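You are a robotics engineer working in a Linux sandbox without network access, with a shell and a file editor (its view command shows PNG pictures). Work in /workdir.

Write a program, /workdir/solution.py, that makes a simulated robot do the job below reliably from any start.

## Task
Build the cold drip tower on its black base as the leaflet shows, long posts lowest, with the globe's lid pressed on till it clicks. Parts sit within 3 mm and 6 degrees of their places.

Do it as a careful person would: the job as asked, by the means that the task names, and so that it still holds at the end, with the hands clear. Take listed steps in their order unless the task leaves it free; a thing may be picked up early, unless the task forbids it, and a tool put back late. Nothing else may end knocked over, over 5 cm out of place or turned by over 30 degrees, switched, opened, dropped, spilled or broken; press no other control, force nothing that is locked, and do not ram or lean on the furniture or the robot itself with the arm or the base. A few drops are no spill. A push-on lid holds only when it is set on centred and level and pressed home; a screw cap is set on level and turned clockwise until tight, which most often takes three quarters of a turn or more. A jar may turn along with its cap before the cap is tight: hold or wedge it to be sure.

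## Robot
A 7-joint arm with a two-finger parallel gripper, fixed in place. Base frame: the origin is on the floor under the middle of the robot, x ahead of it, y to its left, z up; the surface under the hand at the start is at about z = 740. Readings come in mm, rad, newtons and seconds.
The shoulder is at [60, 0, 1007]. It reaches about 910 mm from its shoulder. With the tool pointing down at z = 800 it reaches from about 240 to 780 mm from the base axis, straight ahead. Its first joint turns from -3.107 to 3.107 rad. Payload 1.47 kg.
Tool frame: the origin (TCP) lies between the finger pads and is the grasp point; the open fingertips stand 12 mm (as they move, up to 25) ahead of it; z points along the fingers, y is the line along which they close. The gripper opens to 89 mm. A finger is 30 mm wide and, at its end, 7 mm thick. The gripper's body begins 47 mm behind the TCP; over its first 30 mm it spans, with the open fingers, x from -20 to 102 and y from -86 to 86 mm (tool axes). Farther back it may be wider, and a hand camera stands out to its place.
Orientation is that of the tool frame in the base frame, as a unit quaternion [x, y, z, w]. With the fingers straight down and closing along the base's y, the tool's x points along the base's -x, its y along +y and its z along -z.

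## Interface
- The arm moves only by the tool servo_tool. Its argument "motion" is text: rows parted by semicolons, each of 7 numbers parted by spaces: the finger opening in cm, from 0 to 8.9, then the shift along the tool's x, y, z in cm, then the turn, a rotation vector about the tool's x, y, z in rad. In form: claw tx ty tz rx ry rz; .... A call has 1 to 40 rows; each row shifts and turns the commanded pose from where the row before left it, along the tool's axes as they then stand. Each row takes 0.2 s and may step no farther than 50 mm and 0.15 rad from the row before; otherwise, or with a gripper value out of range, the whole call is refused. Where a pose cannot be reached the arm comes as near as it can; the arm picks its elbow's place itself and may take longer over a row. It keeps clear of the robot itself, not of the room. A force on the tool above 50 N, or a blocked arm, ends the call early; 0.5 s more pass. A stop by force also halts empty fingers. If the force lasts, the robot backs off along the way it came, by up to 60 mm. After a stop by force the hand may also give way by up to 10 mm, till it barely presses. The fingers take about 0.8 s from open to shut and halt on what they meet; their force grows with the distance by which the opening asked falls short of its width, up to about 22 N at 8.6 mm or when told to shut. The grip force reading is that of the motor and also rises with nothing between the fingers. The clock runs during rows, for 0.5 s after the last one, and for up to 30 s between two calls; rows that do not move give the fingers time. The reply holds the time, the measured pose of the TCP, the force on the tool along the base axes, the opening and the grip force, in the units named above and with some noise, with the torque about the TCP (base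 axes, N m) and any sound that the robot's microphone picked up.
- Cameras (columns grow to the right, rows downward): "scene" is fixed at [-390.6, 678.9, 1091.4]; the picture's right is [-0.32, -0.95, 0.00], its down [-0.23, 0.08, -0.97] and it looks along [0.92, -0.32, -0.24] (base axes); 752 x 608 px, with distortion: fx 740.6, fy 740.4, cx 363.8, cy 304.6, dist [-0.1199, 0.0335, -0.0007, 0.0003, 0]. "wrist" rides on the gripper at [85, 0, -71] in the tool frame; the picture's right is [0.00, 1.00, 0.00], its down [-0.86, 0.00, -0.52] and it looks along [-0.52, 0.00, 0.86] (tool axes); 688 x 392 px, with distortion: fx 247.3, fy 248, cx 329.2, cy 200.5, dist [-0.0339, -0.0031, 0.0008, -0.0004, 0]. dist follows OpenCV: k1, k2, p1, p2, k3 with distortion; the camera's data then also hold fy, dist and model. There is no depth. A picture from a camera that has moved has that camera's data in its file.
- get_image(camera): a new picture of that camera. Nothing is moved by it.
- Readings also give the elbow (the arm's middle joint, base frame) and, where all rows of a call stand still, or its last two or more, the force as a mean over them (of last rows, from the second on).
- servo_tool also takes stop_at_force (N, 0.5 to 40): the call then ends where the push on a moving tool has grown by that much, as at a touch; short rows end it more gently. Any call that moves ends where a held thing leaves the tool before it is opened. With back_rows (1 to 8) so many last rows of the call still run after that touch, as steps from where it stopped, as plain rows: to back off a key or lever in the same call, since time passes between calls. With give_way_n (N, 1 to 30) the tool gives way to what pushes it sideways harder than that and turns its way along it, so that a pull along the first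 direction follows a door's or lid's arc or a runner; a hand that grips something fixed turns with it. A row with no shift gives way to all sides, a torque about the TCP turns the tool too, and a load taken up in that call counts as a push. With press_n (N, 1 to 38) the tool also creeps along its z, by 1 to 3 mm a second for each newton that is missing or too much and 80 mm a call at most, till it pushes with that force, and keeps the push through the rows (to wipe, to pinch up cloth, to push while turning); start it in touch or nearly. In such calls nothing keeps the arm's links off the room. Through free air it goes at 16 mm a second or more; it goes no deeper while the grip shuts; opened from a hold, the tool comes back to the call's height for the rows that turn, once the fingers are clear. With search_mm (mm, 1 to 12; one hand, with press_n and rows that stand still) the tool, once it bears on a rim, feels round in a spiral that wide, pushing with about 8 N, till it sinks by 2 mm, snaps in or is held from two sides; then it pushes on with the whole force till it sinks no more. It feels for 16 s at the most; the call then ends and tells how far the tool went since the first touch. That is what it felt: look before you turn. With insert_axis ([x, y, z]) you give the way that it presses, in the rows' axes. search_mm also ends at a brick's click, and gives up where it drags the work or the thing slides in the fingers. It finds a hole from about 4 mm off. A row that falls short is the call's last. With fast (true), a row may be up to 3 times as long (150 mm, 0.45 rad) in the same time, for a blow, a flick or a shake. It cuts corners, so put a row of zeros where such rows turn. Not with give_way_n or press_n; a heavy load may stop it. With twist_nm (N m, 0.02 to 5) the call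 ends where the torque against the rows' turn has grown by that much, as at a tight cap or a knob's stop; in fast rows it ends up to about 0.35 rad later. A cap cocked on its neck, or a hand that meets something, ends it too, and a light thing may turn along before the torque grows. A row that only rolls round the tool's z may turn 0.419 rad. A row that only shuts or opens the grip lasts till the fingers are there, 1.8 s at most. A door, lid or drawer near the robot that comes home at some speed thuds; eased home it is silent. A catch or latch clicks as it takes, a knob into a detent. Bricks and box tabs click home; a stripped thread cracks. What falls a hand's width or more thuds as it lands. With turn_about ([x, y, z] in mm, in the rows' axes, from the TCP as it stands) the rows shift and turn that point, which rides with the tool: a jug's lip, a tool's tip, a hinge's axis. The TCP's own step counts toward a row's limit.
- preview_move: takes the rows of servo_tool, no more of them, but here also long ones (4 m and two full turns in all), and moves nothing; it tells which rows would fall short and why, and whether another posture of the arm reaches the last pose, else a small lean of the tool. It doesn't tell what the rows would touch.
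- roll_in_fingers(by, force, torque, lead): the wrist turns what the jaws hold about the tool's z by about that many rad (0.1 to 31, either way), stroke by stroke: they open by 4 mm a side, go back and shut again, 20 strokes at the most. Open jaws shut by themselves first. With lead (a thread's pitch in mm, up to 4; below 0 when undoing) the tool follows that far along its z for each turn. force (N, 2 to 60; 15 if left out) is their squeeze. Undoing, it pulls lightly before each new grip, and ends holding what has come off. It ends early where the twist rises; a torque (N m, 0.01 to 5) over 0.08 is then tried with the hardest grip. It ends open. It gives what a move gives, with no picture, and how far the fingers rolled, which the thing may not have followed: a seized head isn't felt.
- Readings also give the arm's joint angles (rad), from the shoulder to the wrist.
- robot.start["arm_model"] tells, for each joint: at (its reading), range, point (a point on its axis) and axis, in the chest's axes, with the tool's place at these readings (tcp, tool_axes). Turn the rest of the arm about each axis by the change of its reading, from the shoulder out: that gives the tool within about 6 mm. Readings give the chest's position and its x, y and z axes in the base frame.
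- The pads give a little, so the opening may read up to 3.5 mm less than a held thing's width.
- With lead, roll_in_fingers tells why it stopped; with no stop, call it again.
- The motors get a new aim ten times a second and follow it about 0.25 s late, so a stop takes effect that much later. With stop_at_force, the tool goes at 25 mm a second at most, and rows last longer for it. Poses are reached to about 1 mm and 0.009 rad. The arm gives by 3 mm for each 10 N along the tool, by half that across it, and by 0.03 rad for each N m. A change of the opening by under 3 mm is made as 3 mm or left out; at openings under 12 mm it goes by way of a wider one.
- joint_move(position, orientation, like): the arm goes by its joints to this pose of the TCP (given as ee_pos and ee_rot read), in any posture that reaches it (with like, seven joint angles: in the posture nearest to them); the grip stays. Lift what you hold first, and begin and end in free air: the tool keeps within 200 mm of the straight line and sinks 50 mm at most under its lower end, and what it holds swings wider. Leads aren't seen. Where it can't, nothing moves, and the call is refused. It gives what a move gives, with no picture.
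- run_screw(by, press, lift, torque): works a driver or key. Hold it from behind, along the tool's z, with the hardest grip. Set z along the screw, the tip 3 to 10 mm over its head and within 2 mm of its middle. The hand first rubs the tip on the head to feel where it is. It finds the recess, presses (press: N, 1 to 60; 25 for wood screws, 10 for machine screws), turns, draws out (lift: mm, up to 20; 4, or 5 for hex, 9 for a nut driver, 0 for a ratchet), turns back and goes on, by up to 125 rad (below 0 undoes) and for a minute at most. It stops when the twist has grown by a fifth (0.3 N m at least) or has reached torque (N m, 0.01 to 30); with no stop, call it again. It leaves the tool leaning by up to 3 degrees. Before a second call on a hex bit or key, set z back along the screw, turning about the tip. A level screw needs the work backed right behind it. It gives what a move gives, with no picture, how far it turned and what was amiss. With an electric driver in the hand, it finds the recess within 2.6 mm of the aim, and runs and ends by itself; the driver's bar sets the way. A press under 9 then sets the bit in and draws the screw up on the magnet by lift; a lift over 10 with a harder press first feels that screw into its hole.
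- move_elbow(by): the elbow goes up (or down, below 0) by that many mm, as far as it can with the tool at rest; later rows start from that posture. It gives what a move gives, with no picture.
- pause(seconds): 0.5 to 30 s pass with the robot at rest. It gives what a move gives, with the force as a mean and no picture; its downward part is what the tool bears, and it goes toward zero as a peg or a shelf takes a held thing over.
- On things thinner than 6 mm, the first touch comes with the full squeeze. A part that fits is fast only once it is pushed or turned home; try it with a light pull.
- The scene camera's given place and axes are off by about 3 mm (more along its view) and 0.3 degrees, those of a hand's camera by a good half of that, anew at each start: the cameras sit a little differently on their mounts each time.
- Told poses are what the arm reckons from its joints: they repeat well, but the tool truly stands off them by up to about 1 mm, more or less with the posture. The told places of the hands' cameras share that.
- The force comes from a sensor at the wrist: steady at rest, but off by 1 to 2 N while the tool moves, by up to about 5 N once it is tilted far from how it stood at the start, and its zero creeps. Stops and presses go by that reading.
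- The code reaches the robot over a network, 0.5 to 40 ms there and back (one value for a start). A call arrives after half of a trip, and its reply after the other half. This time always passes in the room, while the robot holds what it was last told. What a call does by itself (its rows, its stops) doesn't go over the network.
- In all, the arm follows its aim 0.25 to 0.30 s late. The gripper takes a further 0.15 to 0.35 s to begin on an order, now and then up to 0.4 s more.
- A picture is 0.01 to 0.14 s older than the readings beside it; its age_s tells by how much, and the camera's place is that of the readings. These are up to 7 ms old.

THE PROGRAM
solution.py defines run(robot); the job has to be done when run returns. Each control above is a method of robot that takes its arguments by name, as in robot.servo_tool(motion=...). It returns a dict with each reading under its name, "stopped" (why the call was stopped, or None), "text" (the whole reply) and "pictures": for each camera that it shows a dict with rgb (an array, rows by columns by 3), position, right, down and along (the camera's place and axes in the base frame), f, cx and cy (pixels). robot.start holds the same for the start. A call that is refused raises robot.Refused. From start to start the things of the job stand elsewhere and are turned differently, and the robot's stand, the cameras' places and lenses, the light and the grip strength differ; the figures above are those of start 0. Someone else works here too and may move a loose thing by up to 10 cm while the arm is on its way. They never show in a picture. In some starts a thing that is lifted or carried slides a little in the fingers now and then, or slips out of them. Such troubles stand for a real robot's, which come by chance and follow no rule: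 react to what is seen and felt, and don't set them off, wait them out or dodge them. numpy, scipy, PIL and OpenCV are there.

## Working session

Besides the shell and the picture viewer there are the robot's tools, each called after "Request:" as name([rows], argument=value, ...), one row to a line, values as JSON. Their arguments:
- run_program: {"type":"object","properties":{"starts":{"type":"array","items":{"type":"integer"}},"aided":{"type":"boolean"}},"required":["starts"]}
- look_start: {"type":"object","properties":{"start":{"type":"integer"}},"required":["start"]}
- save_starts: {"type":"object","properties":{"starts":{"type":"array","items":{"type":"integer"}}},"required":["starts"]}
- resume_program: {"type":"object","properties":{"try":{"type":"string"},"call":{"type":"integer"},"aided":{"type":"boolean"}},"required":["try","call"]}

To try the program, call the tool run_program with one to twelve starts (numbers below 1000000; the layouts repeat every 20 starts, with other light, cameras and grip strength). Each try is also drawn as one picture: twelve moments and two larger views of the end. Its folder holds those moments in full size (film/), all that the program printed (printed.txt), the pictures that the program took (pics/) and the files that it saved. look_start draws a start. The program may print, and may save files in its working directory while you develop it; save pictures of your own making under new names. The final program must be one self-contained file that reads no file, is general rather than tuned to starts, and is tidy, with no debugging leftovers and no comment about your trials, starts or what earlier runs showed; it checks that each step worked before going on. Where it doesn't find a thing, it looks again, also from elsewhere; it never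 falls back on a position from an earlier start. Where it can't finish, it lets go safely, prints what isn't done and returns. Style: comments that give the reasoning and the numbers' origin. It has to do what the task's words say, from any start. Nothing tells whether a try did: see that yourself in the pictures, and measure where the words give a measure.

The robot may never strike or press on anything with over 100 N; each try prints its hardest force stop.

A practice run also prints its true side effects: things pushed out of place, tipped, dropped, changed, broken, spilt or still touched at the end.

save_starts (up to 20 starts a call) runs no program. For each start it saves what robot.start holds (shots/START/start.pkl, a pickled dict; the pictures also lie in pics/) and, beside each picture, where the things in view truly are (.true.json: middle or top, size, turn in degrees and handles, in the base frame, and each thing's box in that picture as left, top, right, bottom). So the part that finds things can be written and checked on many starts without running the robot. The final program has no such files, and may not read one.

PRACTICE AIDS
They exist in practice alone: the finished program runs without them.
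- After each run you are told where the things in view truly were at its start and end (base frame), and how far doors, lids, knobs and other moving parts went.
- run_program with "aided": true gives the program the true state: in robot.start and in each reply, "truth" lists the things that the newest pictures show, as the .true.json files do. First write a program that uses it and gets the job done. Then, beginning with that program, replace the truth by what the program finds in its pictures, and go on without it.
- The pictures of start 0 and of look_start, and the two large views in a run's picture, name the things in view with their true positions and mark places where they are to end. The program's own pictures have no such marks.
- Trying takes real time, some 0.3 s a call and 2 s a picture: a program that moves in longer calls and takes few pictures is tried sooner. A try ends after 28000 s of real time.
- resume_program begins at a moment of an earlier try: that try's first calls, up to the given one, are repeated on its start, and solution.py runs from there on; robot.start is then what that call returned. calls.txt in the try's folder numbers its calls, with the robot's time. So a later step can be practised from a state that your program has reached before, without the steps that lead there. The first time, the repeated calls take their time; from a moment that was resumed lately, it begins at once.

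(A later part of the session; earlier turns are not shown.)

Request:
run_program(starts=[400,401,402,403,404,405,406,407,408,409,410,411])

```text
start 400: the program ran to its end; ended at 699 s after 380 calls; force stops 0; side effects: none; picture: runs/041_start400/film.png
truly, at the start (base frame, mm): tower base middle [493.0, 339.0, 754.0], turned 66.0 degrees; small carafe middle [784.0, 105.0, 777.0], turned -47.0 degrees; long post middle [114.0, 545.0, 809.0], turned -45.0 degrees; long post middle [156.0, 588.0, 809.0], turned -45.0 degrees; long post middle [199.0, 630.0, 809.0], turned -45.0 degrees; tower plate middle [223.0, 389.0, 746.0], turned 11.0 degrees; short post middle [156.0, 503.0, 791.0], turned -45.0 degrees; short post middle [199.0, 545.0, 791.0], turned -45.0 degrees; short post middle [241.0, 588.0, 791.0], turned -45.0 degrees; tower plate middle [381.0, 544.0, 746.0], turned -108.0 degrees; grounds cylinder middle [314.0, 227.0, 777.0], turned -146.0 degrees; filter disc middle [678.0, 7.0, 757.0], turned 58.0 degrees; drip spreader middle [716.0, 277.0, 748.0], turned -22.0 degrees; water globe middle [672.0, 167.0, 788.0], turned -107.0 degrees; drip valve rod middle [711.0, 67.0, 794.0], turned -45.0 degrees; globe lid middle [572.0, 18.0, 749.0], turned 157.0 degrees
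truly, at the end (base frame, mm): tower base middle [493.0, 339.0, 754.0], turned 66.0 degrees; small carafe middle [493.0, 339.0, 793.0], turned 9.0 degrees; long post middle [538.0, 371.0, 815.0], turned -90.0 degrees; long post middle [443.0, 362.0, 816.0], turned -79.0 degrees; long post middle [498.0, 284.0, 815.0], turned -108.0 degrees; tower plate middle [496.0, 337.0, 941.0], turned -54.0 degrees; short post middle [539.0, 370.0, 905.0], turned -89.0 degrees; short post middle [435.0, 367.0, 906.0], turned -132.0 degrees; short post middle [500.0, 283.0, 905.0], turned -40.0 degrees; tower plate middle [493.0, 339.0, 858.0], turned -175.0 degrees; grounds cylinder middle [494.0, 339.0, 873.0], turned -151.0 degrees; filter disc middle [495.0, 338.0, 885.0], turned 82.0 degrees; drip spreader middle [494.0, 339.0, 912.0], turned -7.0 degrees; water globe middle [496.0, 337.0, 974.0], turned -88.0 degrees; drip valve rod middle [497.0, 337.0, 1001.0], turned 169.0 degrees; globe lid middle [497.0, 337.0, 1024.0], turned -164.0 degrees
Setback: the rod slipped out of the fingers while on the way
Setback: there is no way to take the rod
The tower is built.

start 401: the program ran to its end; ended at 545 s after 312 calls; force stops 0; side effects: none; picture: runs/041_start401/film.png
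truly, at the start (base frame, mm): tower base middle [381.0, 323.0, 754.0], turned -21.0 degrees; small carafe middle [645.0, 200.0, 777.0], turned 82.0 degrees; long post middle [78.0, 581.0, 809.0], turned -45.0 degrees; long post middle [121.0, 623.0, 809.0], turned -45.0 degrees; long post middle [163.0, 665.0, 809.0], turned -45.0 degrees; tower plate middle [168.0, 421.0, 746.0], turned 44.0 degrees; short post middle [121.0, 538.0, 791.0], turned -45.0 degrees; short post middle [163.0, 581.0, 791.0], turned -45.0 degrees; short post middle [206.0, 623.0, 791.0], turned -45.0 degrees; tower plate middle [383.0, 657.0, 746.0], turned -25.0 degrees; grounds cylinder middle [555.0, 411.0, 777.0], turned 48.0 degrees; filter disc middle [539.0, 55.0, 757.0], turned 60.0 degrees; drip spreader middle [732.0, 128.0, 748.0], turned -49.0 degrees; water globe middle [580.0, 291.0, 801.0], turned -45.0 degrees; drip valve rod middle [675.0, 103.0, 794.0], turned -45.0 degrees; globe lid middle [478.0, 116.0, 749.0], turned 21.0 degrees
truly, at the end (base frame, mm): tower base middle [381.0, 323.0, 754.0], turned -21.0 degrees; small carafe middle [382.0, 325.0, 793.0], turned 112.0 degrees; long post middle [401.0, 375.0, 815.0], turned -86.0 degrees; long post middle [327.0, 315.0, 816.0], turned -76.0 degrees; tower plate middle [381.0, 324.0, 940.0], turned -20.0 degrees; short post middle [416.0, 281.0, 905.0], turned -26.0 degrees; short post middle [401.0, 376.0, 905.0], turned -76.0 degrees; short post middle [326.0, 315.0, 905.0], turned -96.0 degrees; tower plate middle [381.0, 323.0, 858.0], turned -141.0 degrees; grounds cylinder middle [381.0, 324.0, 873.0], turned 58.0 degrees; filter disc middle [382.0, 325.0, 884.0], turned 129.0 degrees; drip spreader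 middle [382.0, 325.0, 912.0], turned 9.0 degrees; water globe middle [381.0, 323.0, 973.0], turned -26.0 degrees; drip valve rod middle [380.0, 324.0, 1000.0], turned -6.0 degrees; globe lid middle [381.0, 323.0, 1023.0], turned 50.0 degrees
The tower is built.

start 402: the program ran to its end; ended at 843 s after 432 calls; force stops 0; side effects: none; picture: runs/041_start402/film.png
truly, at the start (base frame, mm): tower base middle [492.0, 409.0, 754.0], turned -57.0 degrees; small carafe middle [805.0, 229.0, 777.0], turned -110.0 degrees; long post middle [149.0, 581.0, 809.0], turned -45.0 degrees; long post middle [192.0, 623.0, 809.0], turned -45.0 degrees; long post middle [234.0, 665.0, 809.0], turned -45.0 degrees; tower plate middle [268.0, 332.0, 746.0], turned 150.0 degrees; short post middle [192.0, 538.0, 791.0], turned -45.0 degrees; short post middle [234.0, 581.0, 791.0], turned -45.0 degrees; short post middle [276.0, 623.0, 791.0], turned -45.0 degrees; tower plate middle [420.0, 625.0, 746.0], turned -39.0 degrees; grounds cylinder middle [572.0, 23.0, 777.0], turned 97.0 degrees; filter disc middle [395.0, 234.0, 757.0], turned -120.0 degrees; drip spreader middle [710.0, 37.0, 748.0], turned 88.0 degrees; water globe middle [658.0, 160.0, 788.0], turned 97.0 degrees; drip valve rod middle [746.0, 103.0, 794.0], turned -45.0 degrees; globe lid middle [496.0, 110.0, 749.0], turned -124.0 degrees
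truly, at the end (base frame, mm): tower base middle [492.0, 409.0, 754.0], turned -57.0 degrees; small carafe middle [491.0, 409.0, 793.0], turned -47.0 degrees; long post middle [538.0, 439.0, 815.0], turned -82.0 degrees; long post middle [443.0, 434.0, 815.0], turned -62.0 degrees; long post middle [494.0, 354.0, 815.0], turned -122.0 degrees; tower plate middle [492.0, 409.0, 940.0], turned -177.0 degrees; short post middle [495.0, 353.0, 905.0], turned -52.0 degrees; short post middle [538.0, 439.0, 905.0], turned -73.0 degrees; short post middle [443.0, 435.0, 905.0], turned -21.0 degrees; tower plate middle [492.0, 409.0, 858.0], turned -177.0 degrees; grounds cylinder middle [493.0, 410.0, 873.0], turned 150.0 degrees; filter disc middle [494.0, 410.0, 884.0], turned -117.0 degrees; drip spreader middle [493.0, 409.0, 912.0], turned 115.0 degrees; water globe middle [492.0, 409.0, 973.0], turned 119.0 degrees; drip valve rod middle [492.0, 410.0, 1001.0], turned -12.0 degrees; globe lid middle [492.0, 409.0, 1024.0], turned -152.0 degrees
Setback: the fingers shut to 0 mm at the spreader
Setback: the short post slipped out of the fingers while on the way
Setback: the fingers shut to 0 mm at the short post
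Setback: while backing off: the arm fell short
Setback: the short post did not go into its place
Setback: the plate slipped out of the fingers while raising it
The tower is built.

start 403: the program ran to its end; ended at 570 s after 317 calls; force stops 0; side effects: none; picture: runs/041_start403/film.png
truly, at the start (base frame, mm): tower base middle [408.0, 207.0, 754.0], turned -170.0 degrees; small carafe middle [792.0, 85.0, 777.0], turned 23.0 degrees; long post middle [149.0, 510.0, 809.0], turned -45.0 degrees; long post middle [192.0, 552.0, 809.0], turned -45.0 degrees; long post middle [234.0, 595.0, 809.0], turned -45.0 degrees; tower plate middle [291.0, 398.0, 746.0], turned 32.0 degrees; short post middle [192.0, 467.0, 791.0], turned -45.0 degrees; short post middle [234.0, 510.0, 791.0], turned -45.0 degrees; short post middle [276.0, 552.0, 791.0], turned -45.0 degrees; tower plate middle [482.0, 471.0, 746.0], turned 54.0 degrees; grounds cylinder middle [557.0, 295.0, 777.0], turned -103.0 degrees; filter disc middle [500.0, 74.0, 757.0], turned -117.0 degrees; drip spreader middle [588.0, -53.0, 748.0], turned 85.0 degrees; water globe middle [655.0, 54.0, 778.0], turned -31.0 degrees; drip valve rod middle [746.0, 32.0, 794.0], turned -45.0 degrees; globe lid middle [768.0, -24.0, 749.0], turned -120.0 degrees
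truly, at the end (base frame, mm): tower base middle [408.0, 207.0, 754.0], turned -170.0 degrees; long post middle [418.0, 153.0, 815.0], turned -105.0 degrees; tower plate middle [409.0, 208.0, 940.0], turned -50.0 degrees; short post middle [451.0, 243.0, 905.0], turned -85.0 degrees; short post middle [418.0, 153.0, 905.0], turned -35.0 degrees; tower plate middle [408.0, 208.0, 858.0], turned 70.0 degrees; drip spreader middle [408.0, 207.0, 912.0], turned 124.0 degrees; water globe middle [408.0, 208.0, 973.0], turned 18.0 degrees; drip valve rod middle [408.0, 209.0, 1000.0], turned -15.0 degrees; globe lid middle [408.0, 208.0, 1023.0], turned -86.0 degrees
Setback: the lid was not where it had been seen
The tower is built.

start 404: the program ran to its end; ended at 863 s after 465 calls; force stops 0; side effects: none; picture: runs/041_start404/film.png
truly, at the start (base frame, mm): tower base middle [534.0, 232.0, 754.0], turned -60.0 degrees; small carafe middle [823.0, -110.0, 777.0], turned 65.0 degrees; long post middle [184.0, 475.0, 809.0], turned -45.0 degrees; long post middle [227.0, 517.0, 809.0], turned -45.0 degrees; long post middle [269.0, 559.0, 809.0], turned -45.0 degrees; tower plate middle [362.0, 338.0, 746.0], turned -47.0 degrees; short post middle [227.0, 432.0, 791.0], turned -45.0 degrees; short post middle [269.0, 475.0, 791.0], turned -45.0 degrees; short post middle [312.0, 517.0, 791.0], turned -45.0 degrees; tower plate middle [511.0, 553.0, 746.0], turned 7.0 degrees; grounds cylinder middle [623.0, 121.0, 783.0], turned -45.0 degrees; filter disc middle [864.0, 5.0, 757.0], turned 174.0 degrees; drip spreader middle [457.0, 107.0, 748.0], turned -138.0 degrees; water globe middle [607.0, 405.0, 788.0], turned -76.0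 degrees; drip valve rod middle [782.0, -3.0, 794.0], turned -45.0 degrees; globe lid middle [530.0, 19.0, 749.0], turned 156.0 degrees
truly, at the end (base frame, mm): tower base middle [534.0, 232.0, 754.0], turned -60.0 degrees; small carafe middle [534.0, 231.0, 793.0], turned 54.0 degrees; long post middle [582.0, 259.0, 815.0], turned -95.0 degrees; long post middle [487.0, 260.0, 815.0], turned -65.0 degrees; long post middle [534.0, 176.0, 815.0], turned 63.0 degrees; tower plate middle [535.0, 232.0, 940.0], turned -61.0 degrees; short post middle [583.0, 259.0, 905.0], turned -85.0 degrees; short post middle [488.0, 260.0, 905.0], turned -126.0 degrees; short post middle [534.0, 176.0, 905.0], turned -18.0 degrees; tower plate middle [534.0, 231.0, 858.0], turned -60.0 degrees; grounds cylinder middle [534.0, 231.0, 873.0], turned -5.0 degrees; filter disc middle [535.0, 232.0, 884.0], turned -96.0 degrees; drip spreader middle [534.0, 231.0, 912.0], turned -118.0 degrees; water globe middle [535.0, 232.0, 973.0], turned -67.0 degrees; drip valve rod middle [535.0, 231.0, 1000.0], turned -16.0 degrees; globe lid middle [535.0, 232.0, 1023.0], turned -173.0 degrees
Setback: the long post slipped out of the fingers while on the way
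Setback: the spreader slipped out of the fingers while on the way
Setback: the short post slipped out of the fingers while on the way
The tower is built.

start 405: the program ran to its end; ended at 545 s after 302 calls; force stops 0; side effects: none; picture: runs/041_start405/film.png
truly, at the start (base frame, mm): tower base middle [565.0, 12.0, 754.0], turned 18.0 degrees; small carafe middle [425.0, -195.0, 777.0], turned -15.0 degrees; long post middle [416.0, 455.0, 809.0], turned -90.0 degrees; long post middle [476.0, 455.0, 809.0], turned -90.0 degrees; long post middle [536.0, 455.0, 809.0], turned -90.0 degrees; tower plate middle [433.0, 224.0, 746.0], turned -75.0 degrees; short post middle [416.0, 395.0, 791.0], turned -90.0 degrees; short post middle [476.0, 395.0, 791.0], turned -90.0 degrees; short post middle [536.0, 395.0, 791.0], turned -90.0 degrees; tower plate middle [667.0, 252.0, 746.0], turned -39.0 degrees; grounds cylinder middle [386.0, -297.0, 777.0], turned 41.0 degrees; filter disc middle [415.0, -44.0, 757.0], turned 44.0 degrees; drip spreader middle [605.0, -396.0, 748.0], turned -35.0 degrees; water globe middle [550.0, 209.0, 788.0], turned -119.0 degrees; drip valve rod middle [500.0, -305.0, 794.0], turned -90.0 degrees; globe lid middle [367.0, 40.0, 749.0], turned 174.0 degrees
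truly, at the end (base frame, mm): tower base middle [565.0, 12.0, 754.0], turned 18.0 degrees; small carafe middle [565.0, 13.0, 793.0], turned 11.0 degrees; long post middle [548.0, 65.0, 815.0], turned -122.0 degrees; long post middle [529.0, -29.0, 815.0], turned -171.0 degrees; long post middle [620.0, 1.0, 815.0], turned -131.0 degrees; tower plate middle [566.0, 12.0, 940.0], turned -102.0 degrees; short post middle [620.0, 1.0, 905.0], turned -142.0 degrees; short post middle [549.0, 65.0, 905.0], turned 179.0 degrees; short post middle [529.0, -29.0, 905.0], turned -101.0 degrees; tower plate middle [565.0, 13.0, 858.0], turned -101.0 degrees; grounds cylinder middle [566.0, 12.0, 873.0], turned 83.0 degrees; filter disc middle [567.0, 12.0, 884.0], turned 103.0 degrees; drip spreader middle [566.0, 13.0, 912.0], turned -17.0 degrees; water globe middle [566.0, 12.0, 973.0], turned -141.0 degrees; drip valve rod middle [566.0, 13.0, 1000.0], turned -62.0 degrees; globe lid middle [566.0, 12.0, 1023.0], turned 153.0 degrees
The tower is built.

start 406: the program ran to its end; ended at 557 s after 308 calls; force stops 0; side effects: none; picture: runs/041_start406/film.png
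truly, at the start (base frame, mm): tower base middle [526.0, -2.0, 754.0], turned -94.0 degrees; small carafe middle [589.0, -257.0, 777.0], turned 106.0 degrees; long post middle [466.0, 405.0, 809.0], turned -90.0 degrees; long post middle [526.0, 405.0, 809.0], turned -90.0 degrees; long post middle [586.0, 405.0, 809.0], turned -90.0 degrees; tower plate middle [456.0, 218.0, 746.0], turned -72.0 degrees; short post middle [466.0, 345.0, 791.0], turned -90.0 degrees; short post middle [526.0, 345.0, 791.0], turned -90.0 degrees; short post middle [586.0, 345.0, 791.0], turned -90.0 degrees; tower plate middle [725.0, 179.0, 746.0], turned -17.0 degrees; grounds cylinder middle [665.0, -49.0, 777.0], turned -94.0 degrees; filter disc middle [481.0, -336.0, 757.0], turned -127.0 degrees; drip spreader middle [650.0, -434.0, 748.0], turned 100.0 degrees; water globe middle [349.0, -165.0, 788.0], turned -37.0 degrees; drip valve rod middle [550.0, -355.0, 794.0], turned -90.0 degrees; globe lid middle [376.0, -16.0, 749.0], turned 27.0 degrees
truly, at the end (base frame, mm): tower base middle [526.0, -2.0, 754.0], turned -94.0 degrees; small carafe middle [526.0, -2.0, 793.0], turned 131.0 degrees; long post middle [502.0, 48.0, 815.0], turned -114.0 degrees; long post middle [495.0, -48.0, 815.0], turned -144.0 degrees; long post middle [581.0, -6.0, 815.0], turned -134.0 degrees; tower plate middle [526.0, -1.0, 940.0], turned 146.0 degrees; short post middle [582.0, -6.0, 905.0], turned -134.0 degrees; short post middle [502.0, 49.0, 905.0], turned -174.0 degrees; short post middle [495.0, -48.0, 905.0], turned -91.0 degrees; tower plate middle [526.0, -2.0, 858.0], turned -94.0 degrees; grounds cylinder middle [527.0, -1.0, 873.0], turned -98.0 degrees; filter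 disc middle [528.0, -1.0, 884.0], turned -92.0 degrees; drip spreader middle [527.0, -1.0, 912.0], turned 126.0 degrees; water globe middle [527.0, -1.0, 973.0], turned -12.0 degrees; drip valve rod middle [527.0, 0.0, 1000.0], turned -55.0 degrees; globe lid middle [527.0, -1.0, 1023.0], turned 62.0 degrees
Setback: the short post slipped out of the fingers while lifting it
The tower is built.

start 407: the program ran to its end; ended at 628 s after 334 calls; force stops 0; side effects: none; picture: runs/041_start407/film.png
truly, at the start (base frame, mm): tower base middle [553.0, 434.0, 754.0], turned -6.0 degrees; small carafe middle [665.0, 192.0, 777.0], turned 22.0 degrees; long post middle [184.0, 616.0, 809.0], turned -45.0 degrees; long post middle [227.0, 658.0, 809.0], turned -45.0 degrees; long post middle [269.0, 701.0, 809.0], turned -45.0 degrees; tower plate middle [260.0, 451.0, 746.0], turned -43.0 degrees; short post middle [227.0, 574.0, 791.0], turned -45.0 degrees; short post middle [269.0, 616.0, 791.0], turned -45.0 degrees; short post middle [312.0, 658.0, 791.0], turned -45.0 degrees; tower plate middle [401.0, 601.0, 746.0], turned 41.0 degrees; grounds cylinder middle [372.0, 370.0, 777.0], turned -137.0 degrees; filter disc middle [824.0, 180.0, 757.0], turned 95.0 degrees; drip spreader middle [510.0, 186.0, 748.0], turned 84.0 degrees; water globe middle [687.0, 326.0, 801.0], turned -45.0 degrees; drip valve rod middle [781.0, 138.0, 794.0], turned -45.0 degrees; globe lid middle [581.0, 107.0, 749.0], turned -73.0 degrees
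truly, at the end (base frame, mm): tower base middle [553.0, 434.0, 754.0], turned -6.0 degrees; small carafe middle [554.0, 434.0, 793.0], turned 36.0 degrees; long post middle [559.0, 489.0, 816.0], turned -81.0 degrees; long post middle [503.0, 412.0, 815.0], turned -51.0 degrees; long post middle [598.0, 401.0, 815.0], turned -111.0 degrees; tower plate middle [553.0, 435.0, 940.0], turned -6.0 degrees; short post middle [560.0, 490.0, 905.0], turned -31.0 degrees; short post middle [503.0, 412.0, 905.0], turned -71.0 degrees; short post middle [598.0, 402.0, 905.0], turned -121.0 degrees; tower plate middle [554.0, 434.0, 858.0], turned -6.0 degrees; grounds cylinder middle [553.0, 435.0, 873.0], turned -143.0 degrees; filter disc middle [554.0, 436.0, 884.0], turned -131.0 degrees; drip spreader middle [553.0, 435.0, 912.0], turned 57.0 degrees; water globe middle [554.0, 434.0, 973.0], turned -31.0 degrees; drip valve rod middle [554.0, 434.0, 1000.0], turned 9.0 degrees; globe lid middle [554.0, 434.0, 1023.0], turned 11.0 degrees
Setback: the fingers shut to 21 mm at the plate
Setback: the rod did not go into its place
The tower is built.

start 408: the program ran to its end; ended at 555 s after 304 calls; force stops 0; side effects: none; picture: runs/041_start408/film.png
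truly, at the start (base frame, mm): tower base middle [358.0, 355.0, 754.0], turned -42.0 degrees; small carafe middle [479.0, 55.0, 777.0], turned -87.0 degrees; long post middle [43.0, 616.0, 809.0], turned -45.0 degrees; long post middle [85.0, 658.0, 809.0], turned -45.0 degrees; long post middle [128.0, 701.0, 809.0], turned -45.0 degrees; tower plate middle [140.0, 422.0, 746.0], turned -6.0 degrees; short post middle [85.0, 573.0, 791.0], turned -45.0 degrees; short post middle [128.0, 616.0, 791.0], turned -45.0 degrees; short post middle [170.0, 658.0, 791.0], turned -45.0 degrees; tower plate middle [297.0, 583.0, 746.0], turned 153.0 degrees; grounds cylinder middle [555.0, 154.0, 777.0], turned 151.0 degrees; filter disc middle [419.0, 223.0, 757.0], turned 124.0 degrees; drip spreader middle [589.0, 1.0, 748.0], turned -76.0 degrees; water globe middle [658.0, 265.0, 788.0], turned -157.0 degrees; drip valve rod middle [640.0, 138.0, 794.0], turned -45.0 degrees; globe lid middle [503.0, 516.0, 749.0], turned -57.0 degrees
truly, at the end (base frame, mm): tower base middle [358.0, 355.0, 754.0], turned -42.0 degrees; small carafe middle [359.0, 355.0, 793.0], turned -59.0 degrees; long post middle [395.0, 396.0, 815.0], turned -86.0 degrees; long post middle [304.0, 366.0, 815.0], turned -77.0 degrees; long post middle [376.0, 302.0, 815.0], turned -86.0 degrees; tower plate middle [359.0, 355.0, 940.0], turned -42.0 degrees; short post middle [376.0, 302.0, 905.0], turned -36.0 degrees; short post middle [395.0, 396.0, 905.0], turned -76.0 degrees; short post middle [305.0, 367.0, 905.0], turned -116.0 degrees; tower plate middle [358.0, 354.0, 858.0], turned 78.0 degrees; grounds cylinder middle [358.0, 354.0, 873.0], turned 179.0 degrees; filter disc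 middle [358.0, 355.0, 884.0], turned 126.0 degrees; drip spreader middle [359.0, 354.0, 912.0], turned -3.0 degrees; water globe middle [359.0, 355.0, 973.0], turned -129.0 degrees; drip valve rod middle [359.0, 355.0, 1000.0], turned -8.0 degrees; globe lid middle [359.0, 355.0, 1023.0], turned -110.0 degrees
The tower is built.

start 409: the program ran to its end; ended at 575 s after 306 calls; force stops 0; side effects: none; picture: runs/041_start409/film.png
truly, at the start (base frame, mm): tower base middle [489.0, 403.0, 754.0], turned -45.0 degrees; small carafe middle [490.0, 131.0, 777.0], turned -79.0 degrees; long post middle [78.0, 581.0, 809.0], turned -45.0 degrees; long post middle [121.0, 623.0, 809.0], turned -45.0 degrees; long post middle [163.0, 665.0, 809.0], turned -45.0 degrees; tower plate middle [305.0, 284.0, 746.0], turned -152.0 degrees; short post middle [121.0, 538.0, 791.0], turned -45.0 degrees; short post middle [163.0, 581.0, 791.0], turned -45.0 degrees; short post middle [206.0, 623.0, 791.0], turned -45.0 degrees; tower plate middle [356.0, 553.0, 746.0], turned -138.0 degrees; grounds cylinder middle [669.0, 178.0, 777.0], turned 147.0 degrees; filter disc middle [759.0, 121.0, 757.0], turned -178.0 degrees; drip spreader middle [358.0, 137.0, 748.0], turned -32.0 degrees; water globe middle [580.0, 291.0, 801.0], turned -45.0 degrees; drip valve rod middle [675.0, 103.0, 794.0], turned -45.0 degrees; globe lid middle [516.0, 9.0, 749.0], turned -120.0 degrees
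truly, at the end (base frame, mm): tower base middle [489.0, 403.0, 754.0], turned -45.0 degrees; small carafe middle [489.0, 403.0, 793.0], turned -45.0 degrees; long post middle [528.0, 442.0, 815.0], turned -90.0 degrees; long post middle [436.0, 417.0, 815.0], turned -70.0 degrees; long post middle [504.0, 350.0, 815.0], turned -100.0 degrees; tower plate middle [490.0, 403.0, 940.0], turned -165.0 degrees; short post middle [528.0, 443.0, 905.0], turned -80.0 degrees; short post middle [436.0, 417.0, 905.0], turned -120.0 degrees; short post middle [504.0, 349.0, 905.0], turned -40.0 degrees; tower plate middle [489.0, 403.0, 858.0], turned -165.0 degrees; grounds cylinder middle [490.0, 403.0, 873.0], turned 153.0 degrees; filter disc middle [490.0, 402.0, 884.0], turned -146.0 degrees; drip spreader middle [489.0, 403.0, 912.0], turned -6.0 degrees; water globe middle [490.0, 404.0, 973.0], turned -71.0 degrees; drip valve rod middle [489.0, 403.0, 1000.0], turned -10.0 degrees; globe lid middle [490.0, 404.0, 1023.0], turned -136.0 degrees
Setback: the carafe was not where it had been seen
The tower is built.

start 410: the program ran to its end; ended at 510 s after 282 calls; force stops 0; side effects: none; picture: runs/041_start410/film.png
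truly, at the start (base frame, mm): tower base middle [453.0, 398.0, 754.0], turned -29.0 degrees; small carafe middle [683.0, 212.0, 777.0], turned 59.0 degrees; long post middle [78.0, 581.0, 809.0], turned -45.0 degrees; long post middle [121.0, 623.0, 809.0], turned -45.0 degrees; long post middle [163.0, 665.0, 809.0], turned -45.0 degrees; tower plate middle [151.0, 417.0, 746.0], turned -49.0 degrees; short post middle [121.0, 538.0, 791.0], turned -45.0 degrees; short post middle [163.0, 581.0, 791.0], turned -45.0 degrees; short post middle [206.0, 623.0, 791.0], turned -45.0 degrees; tower plate middle [287.0, 548.0, 746.0], turned 131.0 degrees; grounds cylinder middle [330.0, 271.0, 777.0], turned 141.0 degrees; filter disc middle [478.0, 52.0, 757.0], turned -64.0 degrees; drip spreader middle [535.0, 123.0, 748.0], turned -150.0 degrees; water globe middle [580.0, 291.0, 801.0], turned -45.0 degrees; drip valve rod middle [675.0, 103.0, 794.0], turned -45.0 degrees; globe lid middle [276.0, 338.0, 749.0], turned 22.0 degrees
truly, at the end (base frame, mm): tower base middle [453.0, 398.0, 754.0], turned -29.0 degrees; small carafe middle [454.0, 399.0, 793.0], turned 79.0 degrees; long post middle [480.0, 446.0, 815.0], turned -84.0 degrees; long post middle [398.0, 397.0, 815.0], turned -85.0 degrees; long post middle [482.0, 351.0, 815.0], turned -74.0 degrees; tower plate middle [454.0, 398.0, 940.0], turned -149.0 degrees; short post middle [481.0, 447.0, 905.0], turned -74.0 degrees; short post middle [398.0, 397.0, 905.0], turned -104.0 degrees; short post middle [482.0, 350.0, 905.0], turned -24.0 degrees; tower plate middle [453.0, 398.0, 858.0], turned 91.0 degrees; grounds cylinder middle [454.0, 398.0, 873.0], turned 132.0 degrees; filter disc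 middle [454.0, 399.0, 884.0], turned -33.0 degrees; drip spreader middle [453.0, 399.0, 912.0], turned -79.0 degrees; water globe middle [454.0, 399.0, 973.0], turned -34.0 degrees; drip valve rod middle [454.0, 399.0, 1000.0], turned -15.0 degrees; globe lid middle [454.0, 399.0, 1023.0], turned 2.0 degrees
The tower is built.

start 411: the program ran to its end; ended at 614 s after 347 calls; force stops 0; side effects: none; picture: runs/041_start411/film.png
truly, at the start (base frame, mm): tower base middle [376.0, 337.0, 754.0], turned 9.0 degrees; small carafe middle [585.0, 159.0, 777.0], turned 145.0 degrees; long post middle [114.0, 616.0, 809.0], turned -45.0 degrees; long post middle [156.0, 658.0, 809.0], turned -45.0 degrees; long post middle [199.0, 701.0, 809.0], turned -45.0 degrees; tower plate middle [215.0, 475.0, 746.0], turned -37.0 degrees; short post middle [156.0, 573.0, 791.0], turned -45.0 degrees; short post middle [199.0, 616.0, 791.0], turned -45.0 degrees; short post middle [241.0, 658.0, 791.0], turned -45.0 degrees; tower plate middle [494.0, 570.0, 746.0], turned 133.0 degrees; grounds cylinder middle [715.0, 261.0, 777.0], turned -17.0 degrees; filter disc middle [590.0, 388.0, 757.0], turned 5.0 degrees; drip spreader middle [715.0, 14.0, 748.0], turned -168.0 degrees; water globe middle [484.0, 505.0, 800.0], turned 86.0 degrees; drip valve rod middle [711.0, 138.0, 794.0], turned -45.0 degrees; globe lid middle [413.0, 150.0, 749.0], turned 145.0 degrees
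truly, at the end (base frame, mm): tower base middle [376.0, 337.0, 754.0], turned 9.0 degrees; small carafe middle [376.0, 337.0, 793.0], turned 164.0 degrees; long post middle [368.0, 391.0, 815.0], turned -77.0 degrees; long post middle [333.0, 302.0, 815.0], turned -57.0 degrees; long post middle [428.0, 316.0, 816.0], turned -117.0 degrees; tower plate middle [376.0, 337.0, 940.0], turned -112.0 degrees; short post middle [368.0, 392.0, 905.0], turned -46.0 degrees; short post middle [332.0, 303.0, 905.0], turned -77.0 degrees; short post middle [428.0, 316.0, 905.0], turned -107.0 degrees; tower plate middle [376.0, 337.0, 858.0], turned 128.0 degrees; grounds cylinder middle [376.0, 336.0, 873.0], turned 12.0 degrees; filter disc middle [375.0, 335.0, 884.0], turned -83.0 degrees; drip spreader middle [376.0, 337.0, 912.0], turned -120.0 degrees; water globe middle [376.0, 336.0, 973.0], turned 85.0 degrees; drip valve rod middle [376.0, 336.0, 1000.0], turned -7.0 degrees; globe lid middle [376.0, 336.0, 1023.0], turned 173.0 degrees
Setback: the plate did not go into its place
The tower is built.
```

View /workdir/runs/041_start400/film.png

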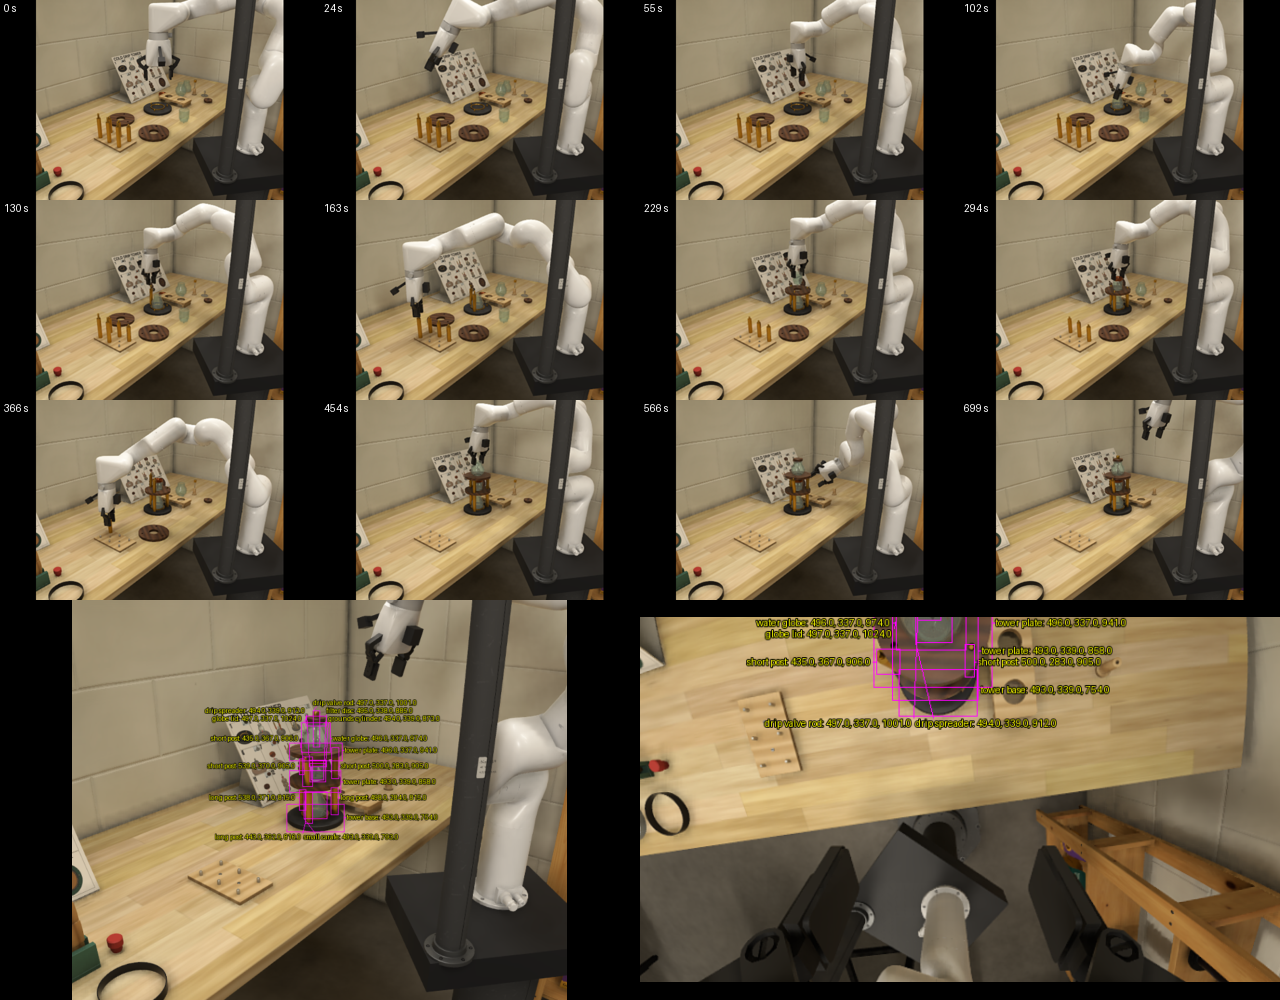

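```bash
cd /workdir && ls runs/041_start400 runs/041_start400/film && ls runs/041_start400/pics | wc -l && cat runs/041_start400/printed.txt && head -30 runs/041_start400/calls.txt
```

```text
runs/041_start400:
calls.txt
film
film.png
pics
printed.txt
solution.py

runs/041_start400/film:
00_0s.png
01_24s.png
02_55s.png
03_102s.png
04_130s.png
05_163s.png
06_229s.png
07_294s.png
08_366s.png
09_454s.png
10_566s.png
11_699s.png
198
Setback: the rod slipped out of the fingers while on the way
Setback: there is no way to take the rod
The tower is built.
1 1.0 s servo_tool
2 6.5 s servo_tool
3 6.5 s get_image
4 9.5 s servo_tool
5 9.5 s get_image
6 12.2 s servo_tool
7 12.2 s get_image
8 15.3 s servo_tool
9 15.3 s get_image
10 18.3 s servo_tool
11 18.3 s get_image
12 21.2 s servo_tool
13 21.2 s get_image
14 24.4 s servo_tool
15 24.4 s get_image
16 27.4 s servo_tool
17 27.4 s get_image
18 30.3 s servo_tool
19 30.3 s get_image
20 33.3 s servo_tool
21 33.3 s get_image
22 36.1 s servo_tool
23 36.1 s get_image
24 45.2 s servo_tool
25 45.2 s get_image
26 50.0 s servo_tool
27 50.0 s get_image
28 54.8 s servo_tool
29 54.8 s get_image
30 81.2 s servo_tool
```

```bash
cd /workdir && cat src/10_parts.py && sed -n 255,305p src/60_job.py
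```

```text
# ------------------------------------------------------------------------------------------ the parts

class Shape:
    """A turned solid. Its cut lists (radius, height) corners, out from the middle of the foot, up the
    outside and back in. A detail is a further (cut, stuff) that stands at each of the three post places.
    Below the height bare the solid is bare steel."""

    PAD, CELL = 80.0, 0.5

    def __init__(self, stuff, cut, detail=None, bare=0):
        self.stuff, self.bare, self.keyed = stuff, bare, detail is not None
        self.cut = np.array(cut, float)
        self.radius, self.height = self.cut.max(0)
        self.pieces = [(self.cut[self.cut[:, 1] >= bare], stuff, np.zeros(3))]
        if bare:
            self.pieces += [(self.cut[self.cut[:, 1] <= bare], 'steel', np.zeros(3))]
        if detail:
            self.pieces += [(np.array(detail[0], float), detail[1], place) for place in POST_PLACES]
        # A table of the signed distance over radius and height serves for sight lines and for clearances.
        grid = np.stack(np.meshgrid(np.arange(0, self.radius + self.PAD, self.CELL),
                                    np.arange(-self.PAD, self.height + self.PAD, self.CELL), indexing='ij'), -1)
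        distance = np.full(grid.shape[:2], np.inf)
        inside = np.zeros(grid.shape[:2], bool)
        for a, b in zip(self.cut, np.roll(self.cut, -1, 0)):
            if (a[0] == 0 and b[0] == 0) or (a == b).all():
                continue
            share = np.clip((grid - a) @ (b - a) / ((b - a) @ (b - a)), 0, 1)
            distance = np.minimum(distance, np.linalg.norm(grid - a - share[..., None] * (b - a), axis=-1))
            if a[1] != b[1]:
                crossing = a[0] + (grid[..., 1] - a[1]) * (b[0] - a[0]) / (b[1] - a[1])
                inside ^= ((a[1] > grid[..., 1]) != (b[1] > grid[..., 1])) & (crossing > grid[..., 0])
        self.table = np.where(inside, -distance, distance).astype(np.float32)

    def distance(self, points):
        """Signed distance of points given in the shape's own axes; far ones come out as PAD or more."""
        i = np.sqrt(points[..., 0] ** 2 + points[..., 1] ** 2) / self.CELL + 0.5
        j = (points[..., 2] + self.PAD) / self.CELL + 0.5
        return self.table[np.minimum(i, self.table.shape[0] - 1).astype(int),
                          np.clip(j, 0, self.table.shape[1] - 1).astype(int)]

    def skin(self, step):
        """Points about a step apart all over the surface."""
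        rings = []
        for a, b in zip(self.cut[:-1], self.cut[1:]):
            for radius, height in np.linspace(a, b, int(np.linalg.norm(b - a) / step) + 2)[:-1]:
                angles = np.linspace(0, 2 * np.pi, int(2 * np.pi * radius / step) + 1, endpoint=False)
                rings.append(radius * level(angles + height) + height * UP)
        return np.concatenate(rings)


class Block:
    """A box that stands on the middle of its foot, with 46 mm holes at these places in its top."""

    stuff = 'wood'

    def __init__(self, length, width, height, holes=()):
        self.pieces = [(np.array([(30.0, 0), (23, 0), (23, -10)]), None, place) for place in holes]
        self.half = np.array([length, width, height]) / 2
        self.radius, self.height = np.hypot(length, width) / 2, height

    def distance(self, points):
        x, y, z = np.moveaxis(np.abs(points - self.half[2] * UP) - self.half, -1, 0)
        outside = np.sqrt(np.maximum(x, 0) ** 2 + np.maximum(y, 0) ** 2 + np.maximum(z, 0) ** 2)
        return outside + np.minimum(np.maximum(np.maximum(x, y), z), 0)

    def skin(self, step):
        return block_skin(np.stack(np.meshgrid([-1, 1], [-1, 1], [0, 2]), -1) * self.half, step)


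def post_cut(body, length):
    return [(0, 0), (8.9, 0), (8.9, body), (4, body), (3.8, length - 1.5), (2.4, length), (0, length)]


# All sizes were measured on the parts of the kit. Hollows that no finger enters are left filled.
POST_PLACES = 56 * level(np.radians([0, 120, 240]))
RACK_HOLES = np.array([[-45.0, 0, 34], [45.0, 0, 34]])
SHAPES = {
    'base': Shape('black', [(0, 0), (80, 0), (80, 13.2), (77.2, 16), (0, 16)],
                  ([(4, 16), (3.8, 26.5), (2.4, 28), (0, 28)], 'brass')),
    'carafe': Shape('glass', [(0, 0), (31, 0), (33.2, 7), (33, 35.4), (21.8, 54), (21.8, 74), (0, 74)]),
    'long post': Shape('brass', post_cut(96, 119)),
    'short post': Shape('brass', post_cut(70, 82)),
    'plate': Shape('walnut', [(22.5, 0), (70.8, 0), (71, 12), (22.5, 12), (22.5, 0)],
                   ([(8, 12), (4.5, 12), (4.5, 0)], None)),
    'cylinder': Shape('glass', [(0, 0), (3.6, 0), (3.8, 6), (21.2, 13.5), (21.3, 28), (26.8, 28), (27, 74),
                                (24.6, 74), (24.6, 31), (0, 31)]),
    'disc': Shape('steel', [(0, 0), (23, 0), (23.2, 3), (3, 3), (3, 23), (5.8, 23), (5.8, 35), (0, 35)]),
    'spreader': Shape('copper', [(0, 0), (23, 0), (23, 6), (27.5, 6), (27.9, 16), (0, 16)]),
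    'globe': Shape('glass', [(0, 0), (3.8, 0), (4, 6), (20.5, 7), (21.4, 17), (27.6, 24.5), (32.5, 31.4), (35.8, 39.2),
                             (37.1, 47), (36, 57), (32.4, 67), (24.4, 76), (24.5, 96), (0, 96)]),
    'lid': Shape('walnut', [(4, 0), (21, 0), (21, 6), (25.5, 6), (25.8, 18), (4.3, 18), (4, 0)]),
    'rod': Shape('brass', [(0, 0), (1, 0), (3, 5), (3, 82), (8.8, 82), (8.8, 96), (0, 96)], bare=82),
    'rod stand': Shape('wood', [(0, 0), (16, 0), (16, 8), (9.3, 8), (9, 48), (0, 48)]),
    'post stand': Shape('wood', [(0, 0), (38, 0), (38, 10), (4, 10), (4, 22), (0, 22)]),   # its share of the board
    'rack': Block(190, 85, 34, RACK_HOLES),
    'leaflet': Block(440, 10, 310),
}


class Thing:
    """A shape at a place: foot is the middle of its foot, and the columns of axes are its own axes."""

    def __init__(self, kind, foot, axes=None):
        self.kind, self.shape = kind, SHAPES[kind]
        self.foot = np.array(foot, float)
        self.axes = np.eye(3) if axes is None else np.array(axes, float)
        self.views, self.score = [], 0.0   # the pictures that it was found in, and how well they speak for it

    @property
    def axis(self):
        return self.axes[:, 2]

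    @property
    def middle(self):
        return self.foot + self.axis * self.shape.height / 2

    @property
    def heart(self):
        """The middle of the part of it that has its colour."""
        return self.foot + self.axis * (self.shape.bare + self.shape.height) / 2

    @property
    def tilt(self):
        return float(np.arccos(np.clip(self.axis[2], -1, 1)))

    @property
    def yaw(self):
        return float(np.arctan2(self.axes[1, 0], self.axes[0, 0]))

    @property
    def span(self):
        """Radius of a ball round the middle that holds all of the thing."""
        return float(np.hypot(self.shape.radius, self.shape.height / 2))

    def place(self, points):
        return self.foot + points @ self.axes.T

    def distance(self, points):
        return self.shape.distance((points - self.foot) @ self.axes)

    def shift(self, step):
        """Moves by step[:3] and turns about the middle by step[3:]."""
        middle = self.middle + step[:3]
        self.axes = turn(step[3:]) @ self.axes
        self.foot = middle - self.axis * self.shape.height / 2

    def copy(self, lift=0.0):
        return Thing(self.kind, self.foot + lift * UP, self.axes)


# ------------------------------------------------------------------------------------------- the hand

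def fingertip(opening):
    """How far the fingertips stand ahead of the TCP; the fingers swing on links 54.7 mm long."""
    return float(np.sqrt(54.7 ** 2 - (opening / 2 - 9.5) ** 2) - 29.4)


def hand_blocks(opening):
    """The hand as blocks of 2 x 2 x 2 corners in tool axes, the two fingers' four blocks each coming first.
    Each is given by its x range and by (inner y, outer y, z) at its front and at its back."""
    half, tip = opening / 2, fingertip(opening)
    elbow_y = np.interp(opening, [0, 18, 50, 89], [51, 59, 73, 86])
    elbow_z = tip - np.interp(opening, [0, 18, 50, 89], [60, 63, 73, 78])
    finger = [(-15, 15, (half, half + 7, tip), (half, half + 7, tip - 11)),
              (-15, 15, (half, half + 13, tip - 11), (half, half + 13, tip - 38)),
              (-17, 17, (half + 1, half + 20, tip - 38), (half + 1, half + 24, tip - 52)),
              (-17, 17, (half + 4, half + 24, tip - 45), (30, elbow_y, elbow_z))]
    finger += [(x0, x1, (-a[0], -a[1], a[2]), (-b[0], -b[1], b[2])) for x0, x1, a, b in finger]
    rest = [(-20, 20, (-elbow_y, elbow_y, min(elbow_z, -47)), (-60, 60, -100)),   # the links' roots
            (-26, 26, (-53, 53, -47), (-53, 53, -90)),                             # the body
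            (-38, 38, (-53, 53, -90), (-45, 45, -175)),
            (-56, -30, (-15, 15, -78), (-15, 15, -120)),                           # its connector
            (77, 112, (-14, 14, -60), (-14, 14, -100)),                            # the camera
            (30, 100, (-14, 14, -95), (-14, 14, -150))]                            # and its bracket
    return np.array([[[[(x, end[side], end[2]) for side in (0, 1)] for end in (front, back)] for x in (x0, x1)]
                     for x0, x1, front, back in finger + rest], float)


def block_skin(corners, step):
    """Points about a step apart on the faces of one such block."""
    points = corners
    for axis in range(3):
        low, high = np.take(points, 0, axis), np.take(points, 1, axis)
        points = np.linspace(low, high, int(np.linalg.norm(high - low, axis=-1).max() / step) + 2, axis=axis)
    outer = np.ones(points.shape[:3], bool)
    outer[1:-1, 1:-1, 1:-1] = False
    return points[outer]



        # The pads have brought the thing to the middle between them, and its axis into their plane.
        across = arm.tool[:, 1]
        thing.foot += across * ((arm.tcp - thing.place(grasp.tcp)) @ across)
        if thing.kind != 'plate':
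            thing.axes = turn(turn_between(thing.axis, unit(thing.axis - across * (thing.axis @ across)))) @ thing.axes
            thing.foot -= across * ((thing.foot - arm.tcp) @ across)
        self.loose.remove(thing)
        self.held, self.grasp, self.misses, self.leaned, low = thing, grasp, 0, thing.tilt > 0.1, arm.aim[0]
        self.note_grasp()
        self.log('gripped', thing)
        self.expect(arm.line(low + HOLDS[thing.kind][3] * UP, step=10), 'lifting it')
        slid = self.check_hold(arm.view())
        if slid > 6:   # what is left of the grip cannot be trusted, so it goes back where it was
            arm.line(low, step=2, stop_at_force=3)
            self.expect(None, 'setting it back')
            self.let_go(stance.opening)
            self.look_again(thing.middle)
            raise Trouble(f'the {thing.kind} slid {slid:.0f} mm in the fingers')

    def shove(self, thing, first, tool, last):
        """Pushes a fallen part out of a spot where the fingers do not fit round it, and finds it again."""
        arm = self.arm
        self.log('shove', thing, first=first, stroke=last - first, polar=to_polar(first, tool))
        self.travel(first - BACK_OFF * tool[:, 2], tool, 0)
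        if not arm.line(first, step=8, stop_at_force=6):
            arm.line(last, step=4, stop_at_force=6)
        self.let_go(0)
        self.look_again(thing.middle, thing)

    def let_go(self, opening):
        self.arm.grip(opening)
        self.held = None
        self.expect(self.arm.line(self.arm.aim[0] - BACK_OFF * self.arm.tool[:, 2], step=12), 'backing off')

    def check_hold(self, view):
        """Sees how far the held thing has slid down between the pads, and takes that over. The picture tells
        a swing to about a degree only, so it is asked for that only if there is reason to expect one."""
        arm, thing = self.arm, self.held
        across = arm.tool[:, 1]
        down = unit(across * across[2] - UP)
        pinch = thing.foot + thing.axis * self.grasp.height

        def moved(slide, swing):
            spin = turn(swing * across)
            return Thing(thing.kind, pinch + spin @ (thing.foot - pinch) + slide * down, spin @ thing.axes)

        def worth(slide, swing):
            # Round things behind it can mimic a swung part, so until it has missed its seat a swing needs strong proof.
            doubt = 0.006 * abs(slide) + 0.15 * abs(swing) + 0.17 * (abs(swing) > 0.06 and not self.misses)
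            return (presence(moved(slide, swing), [view], self.things()) + 0.03) * (1 - doubt)
```

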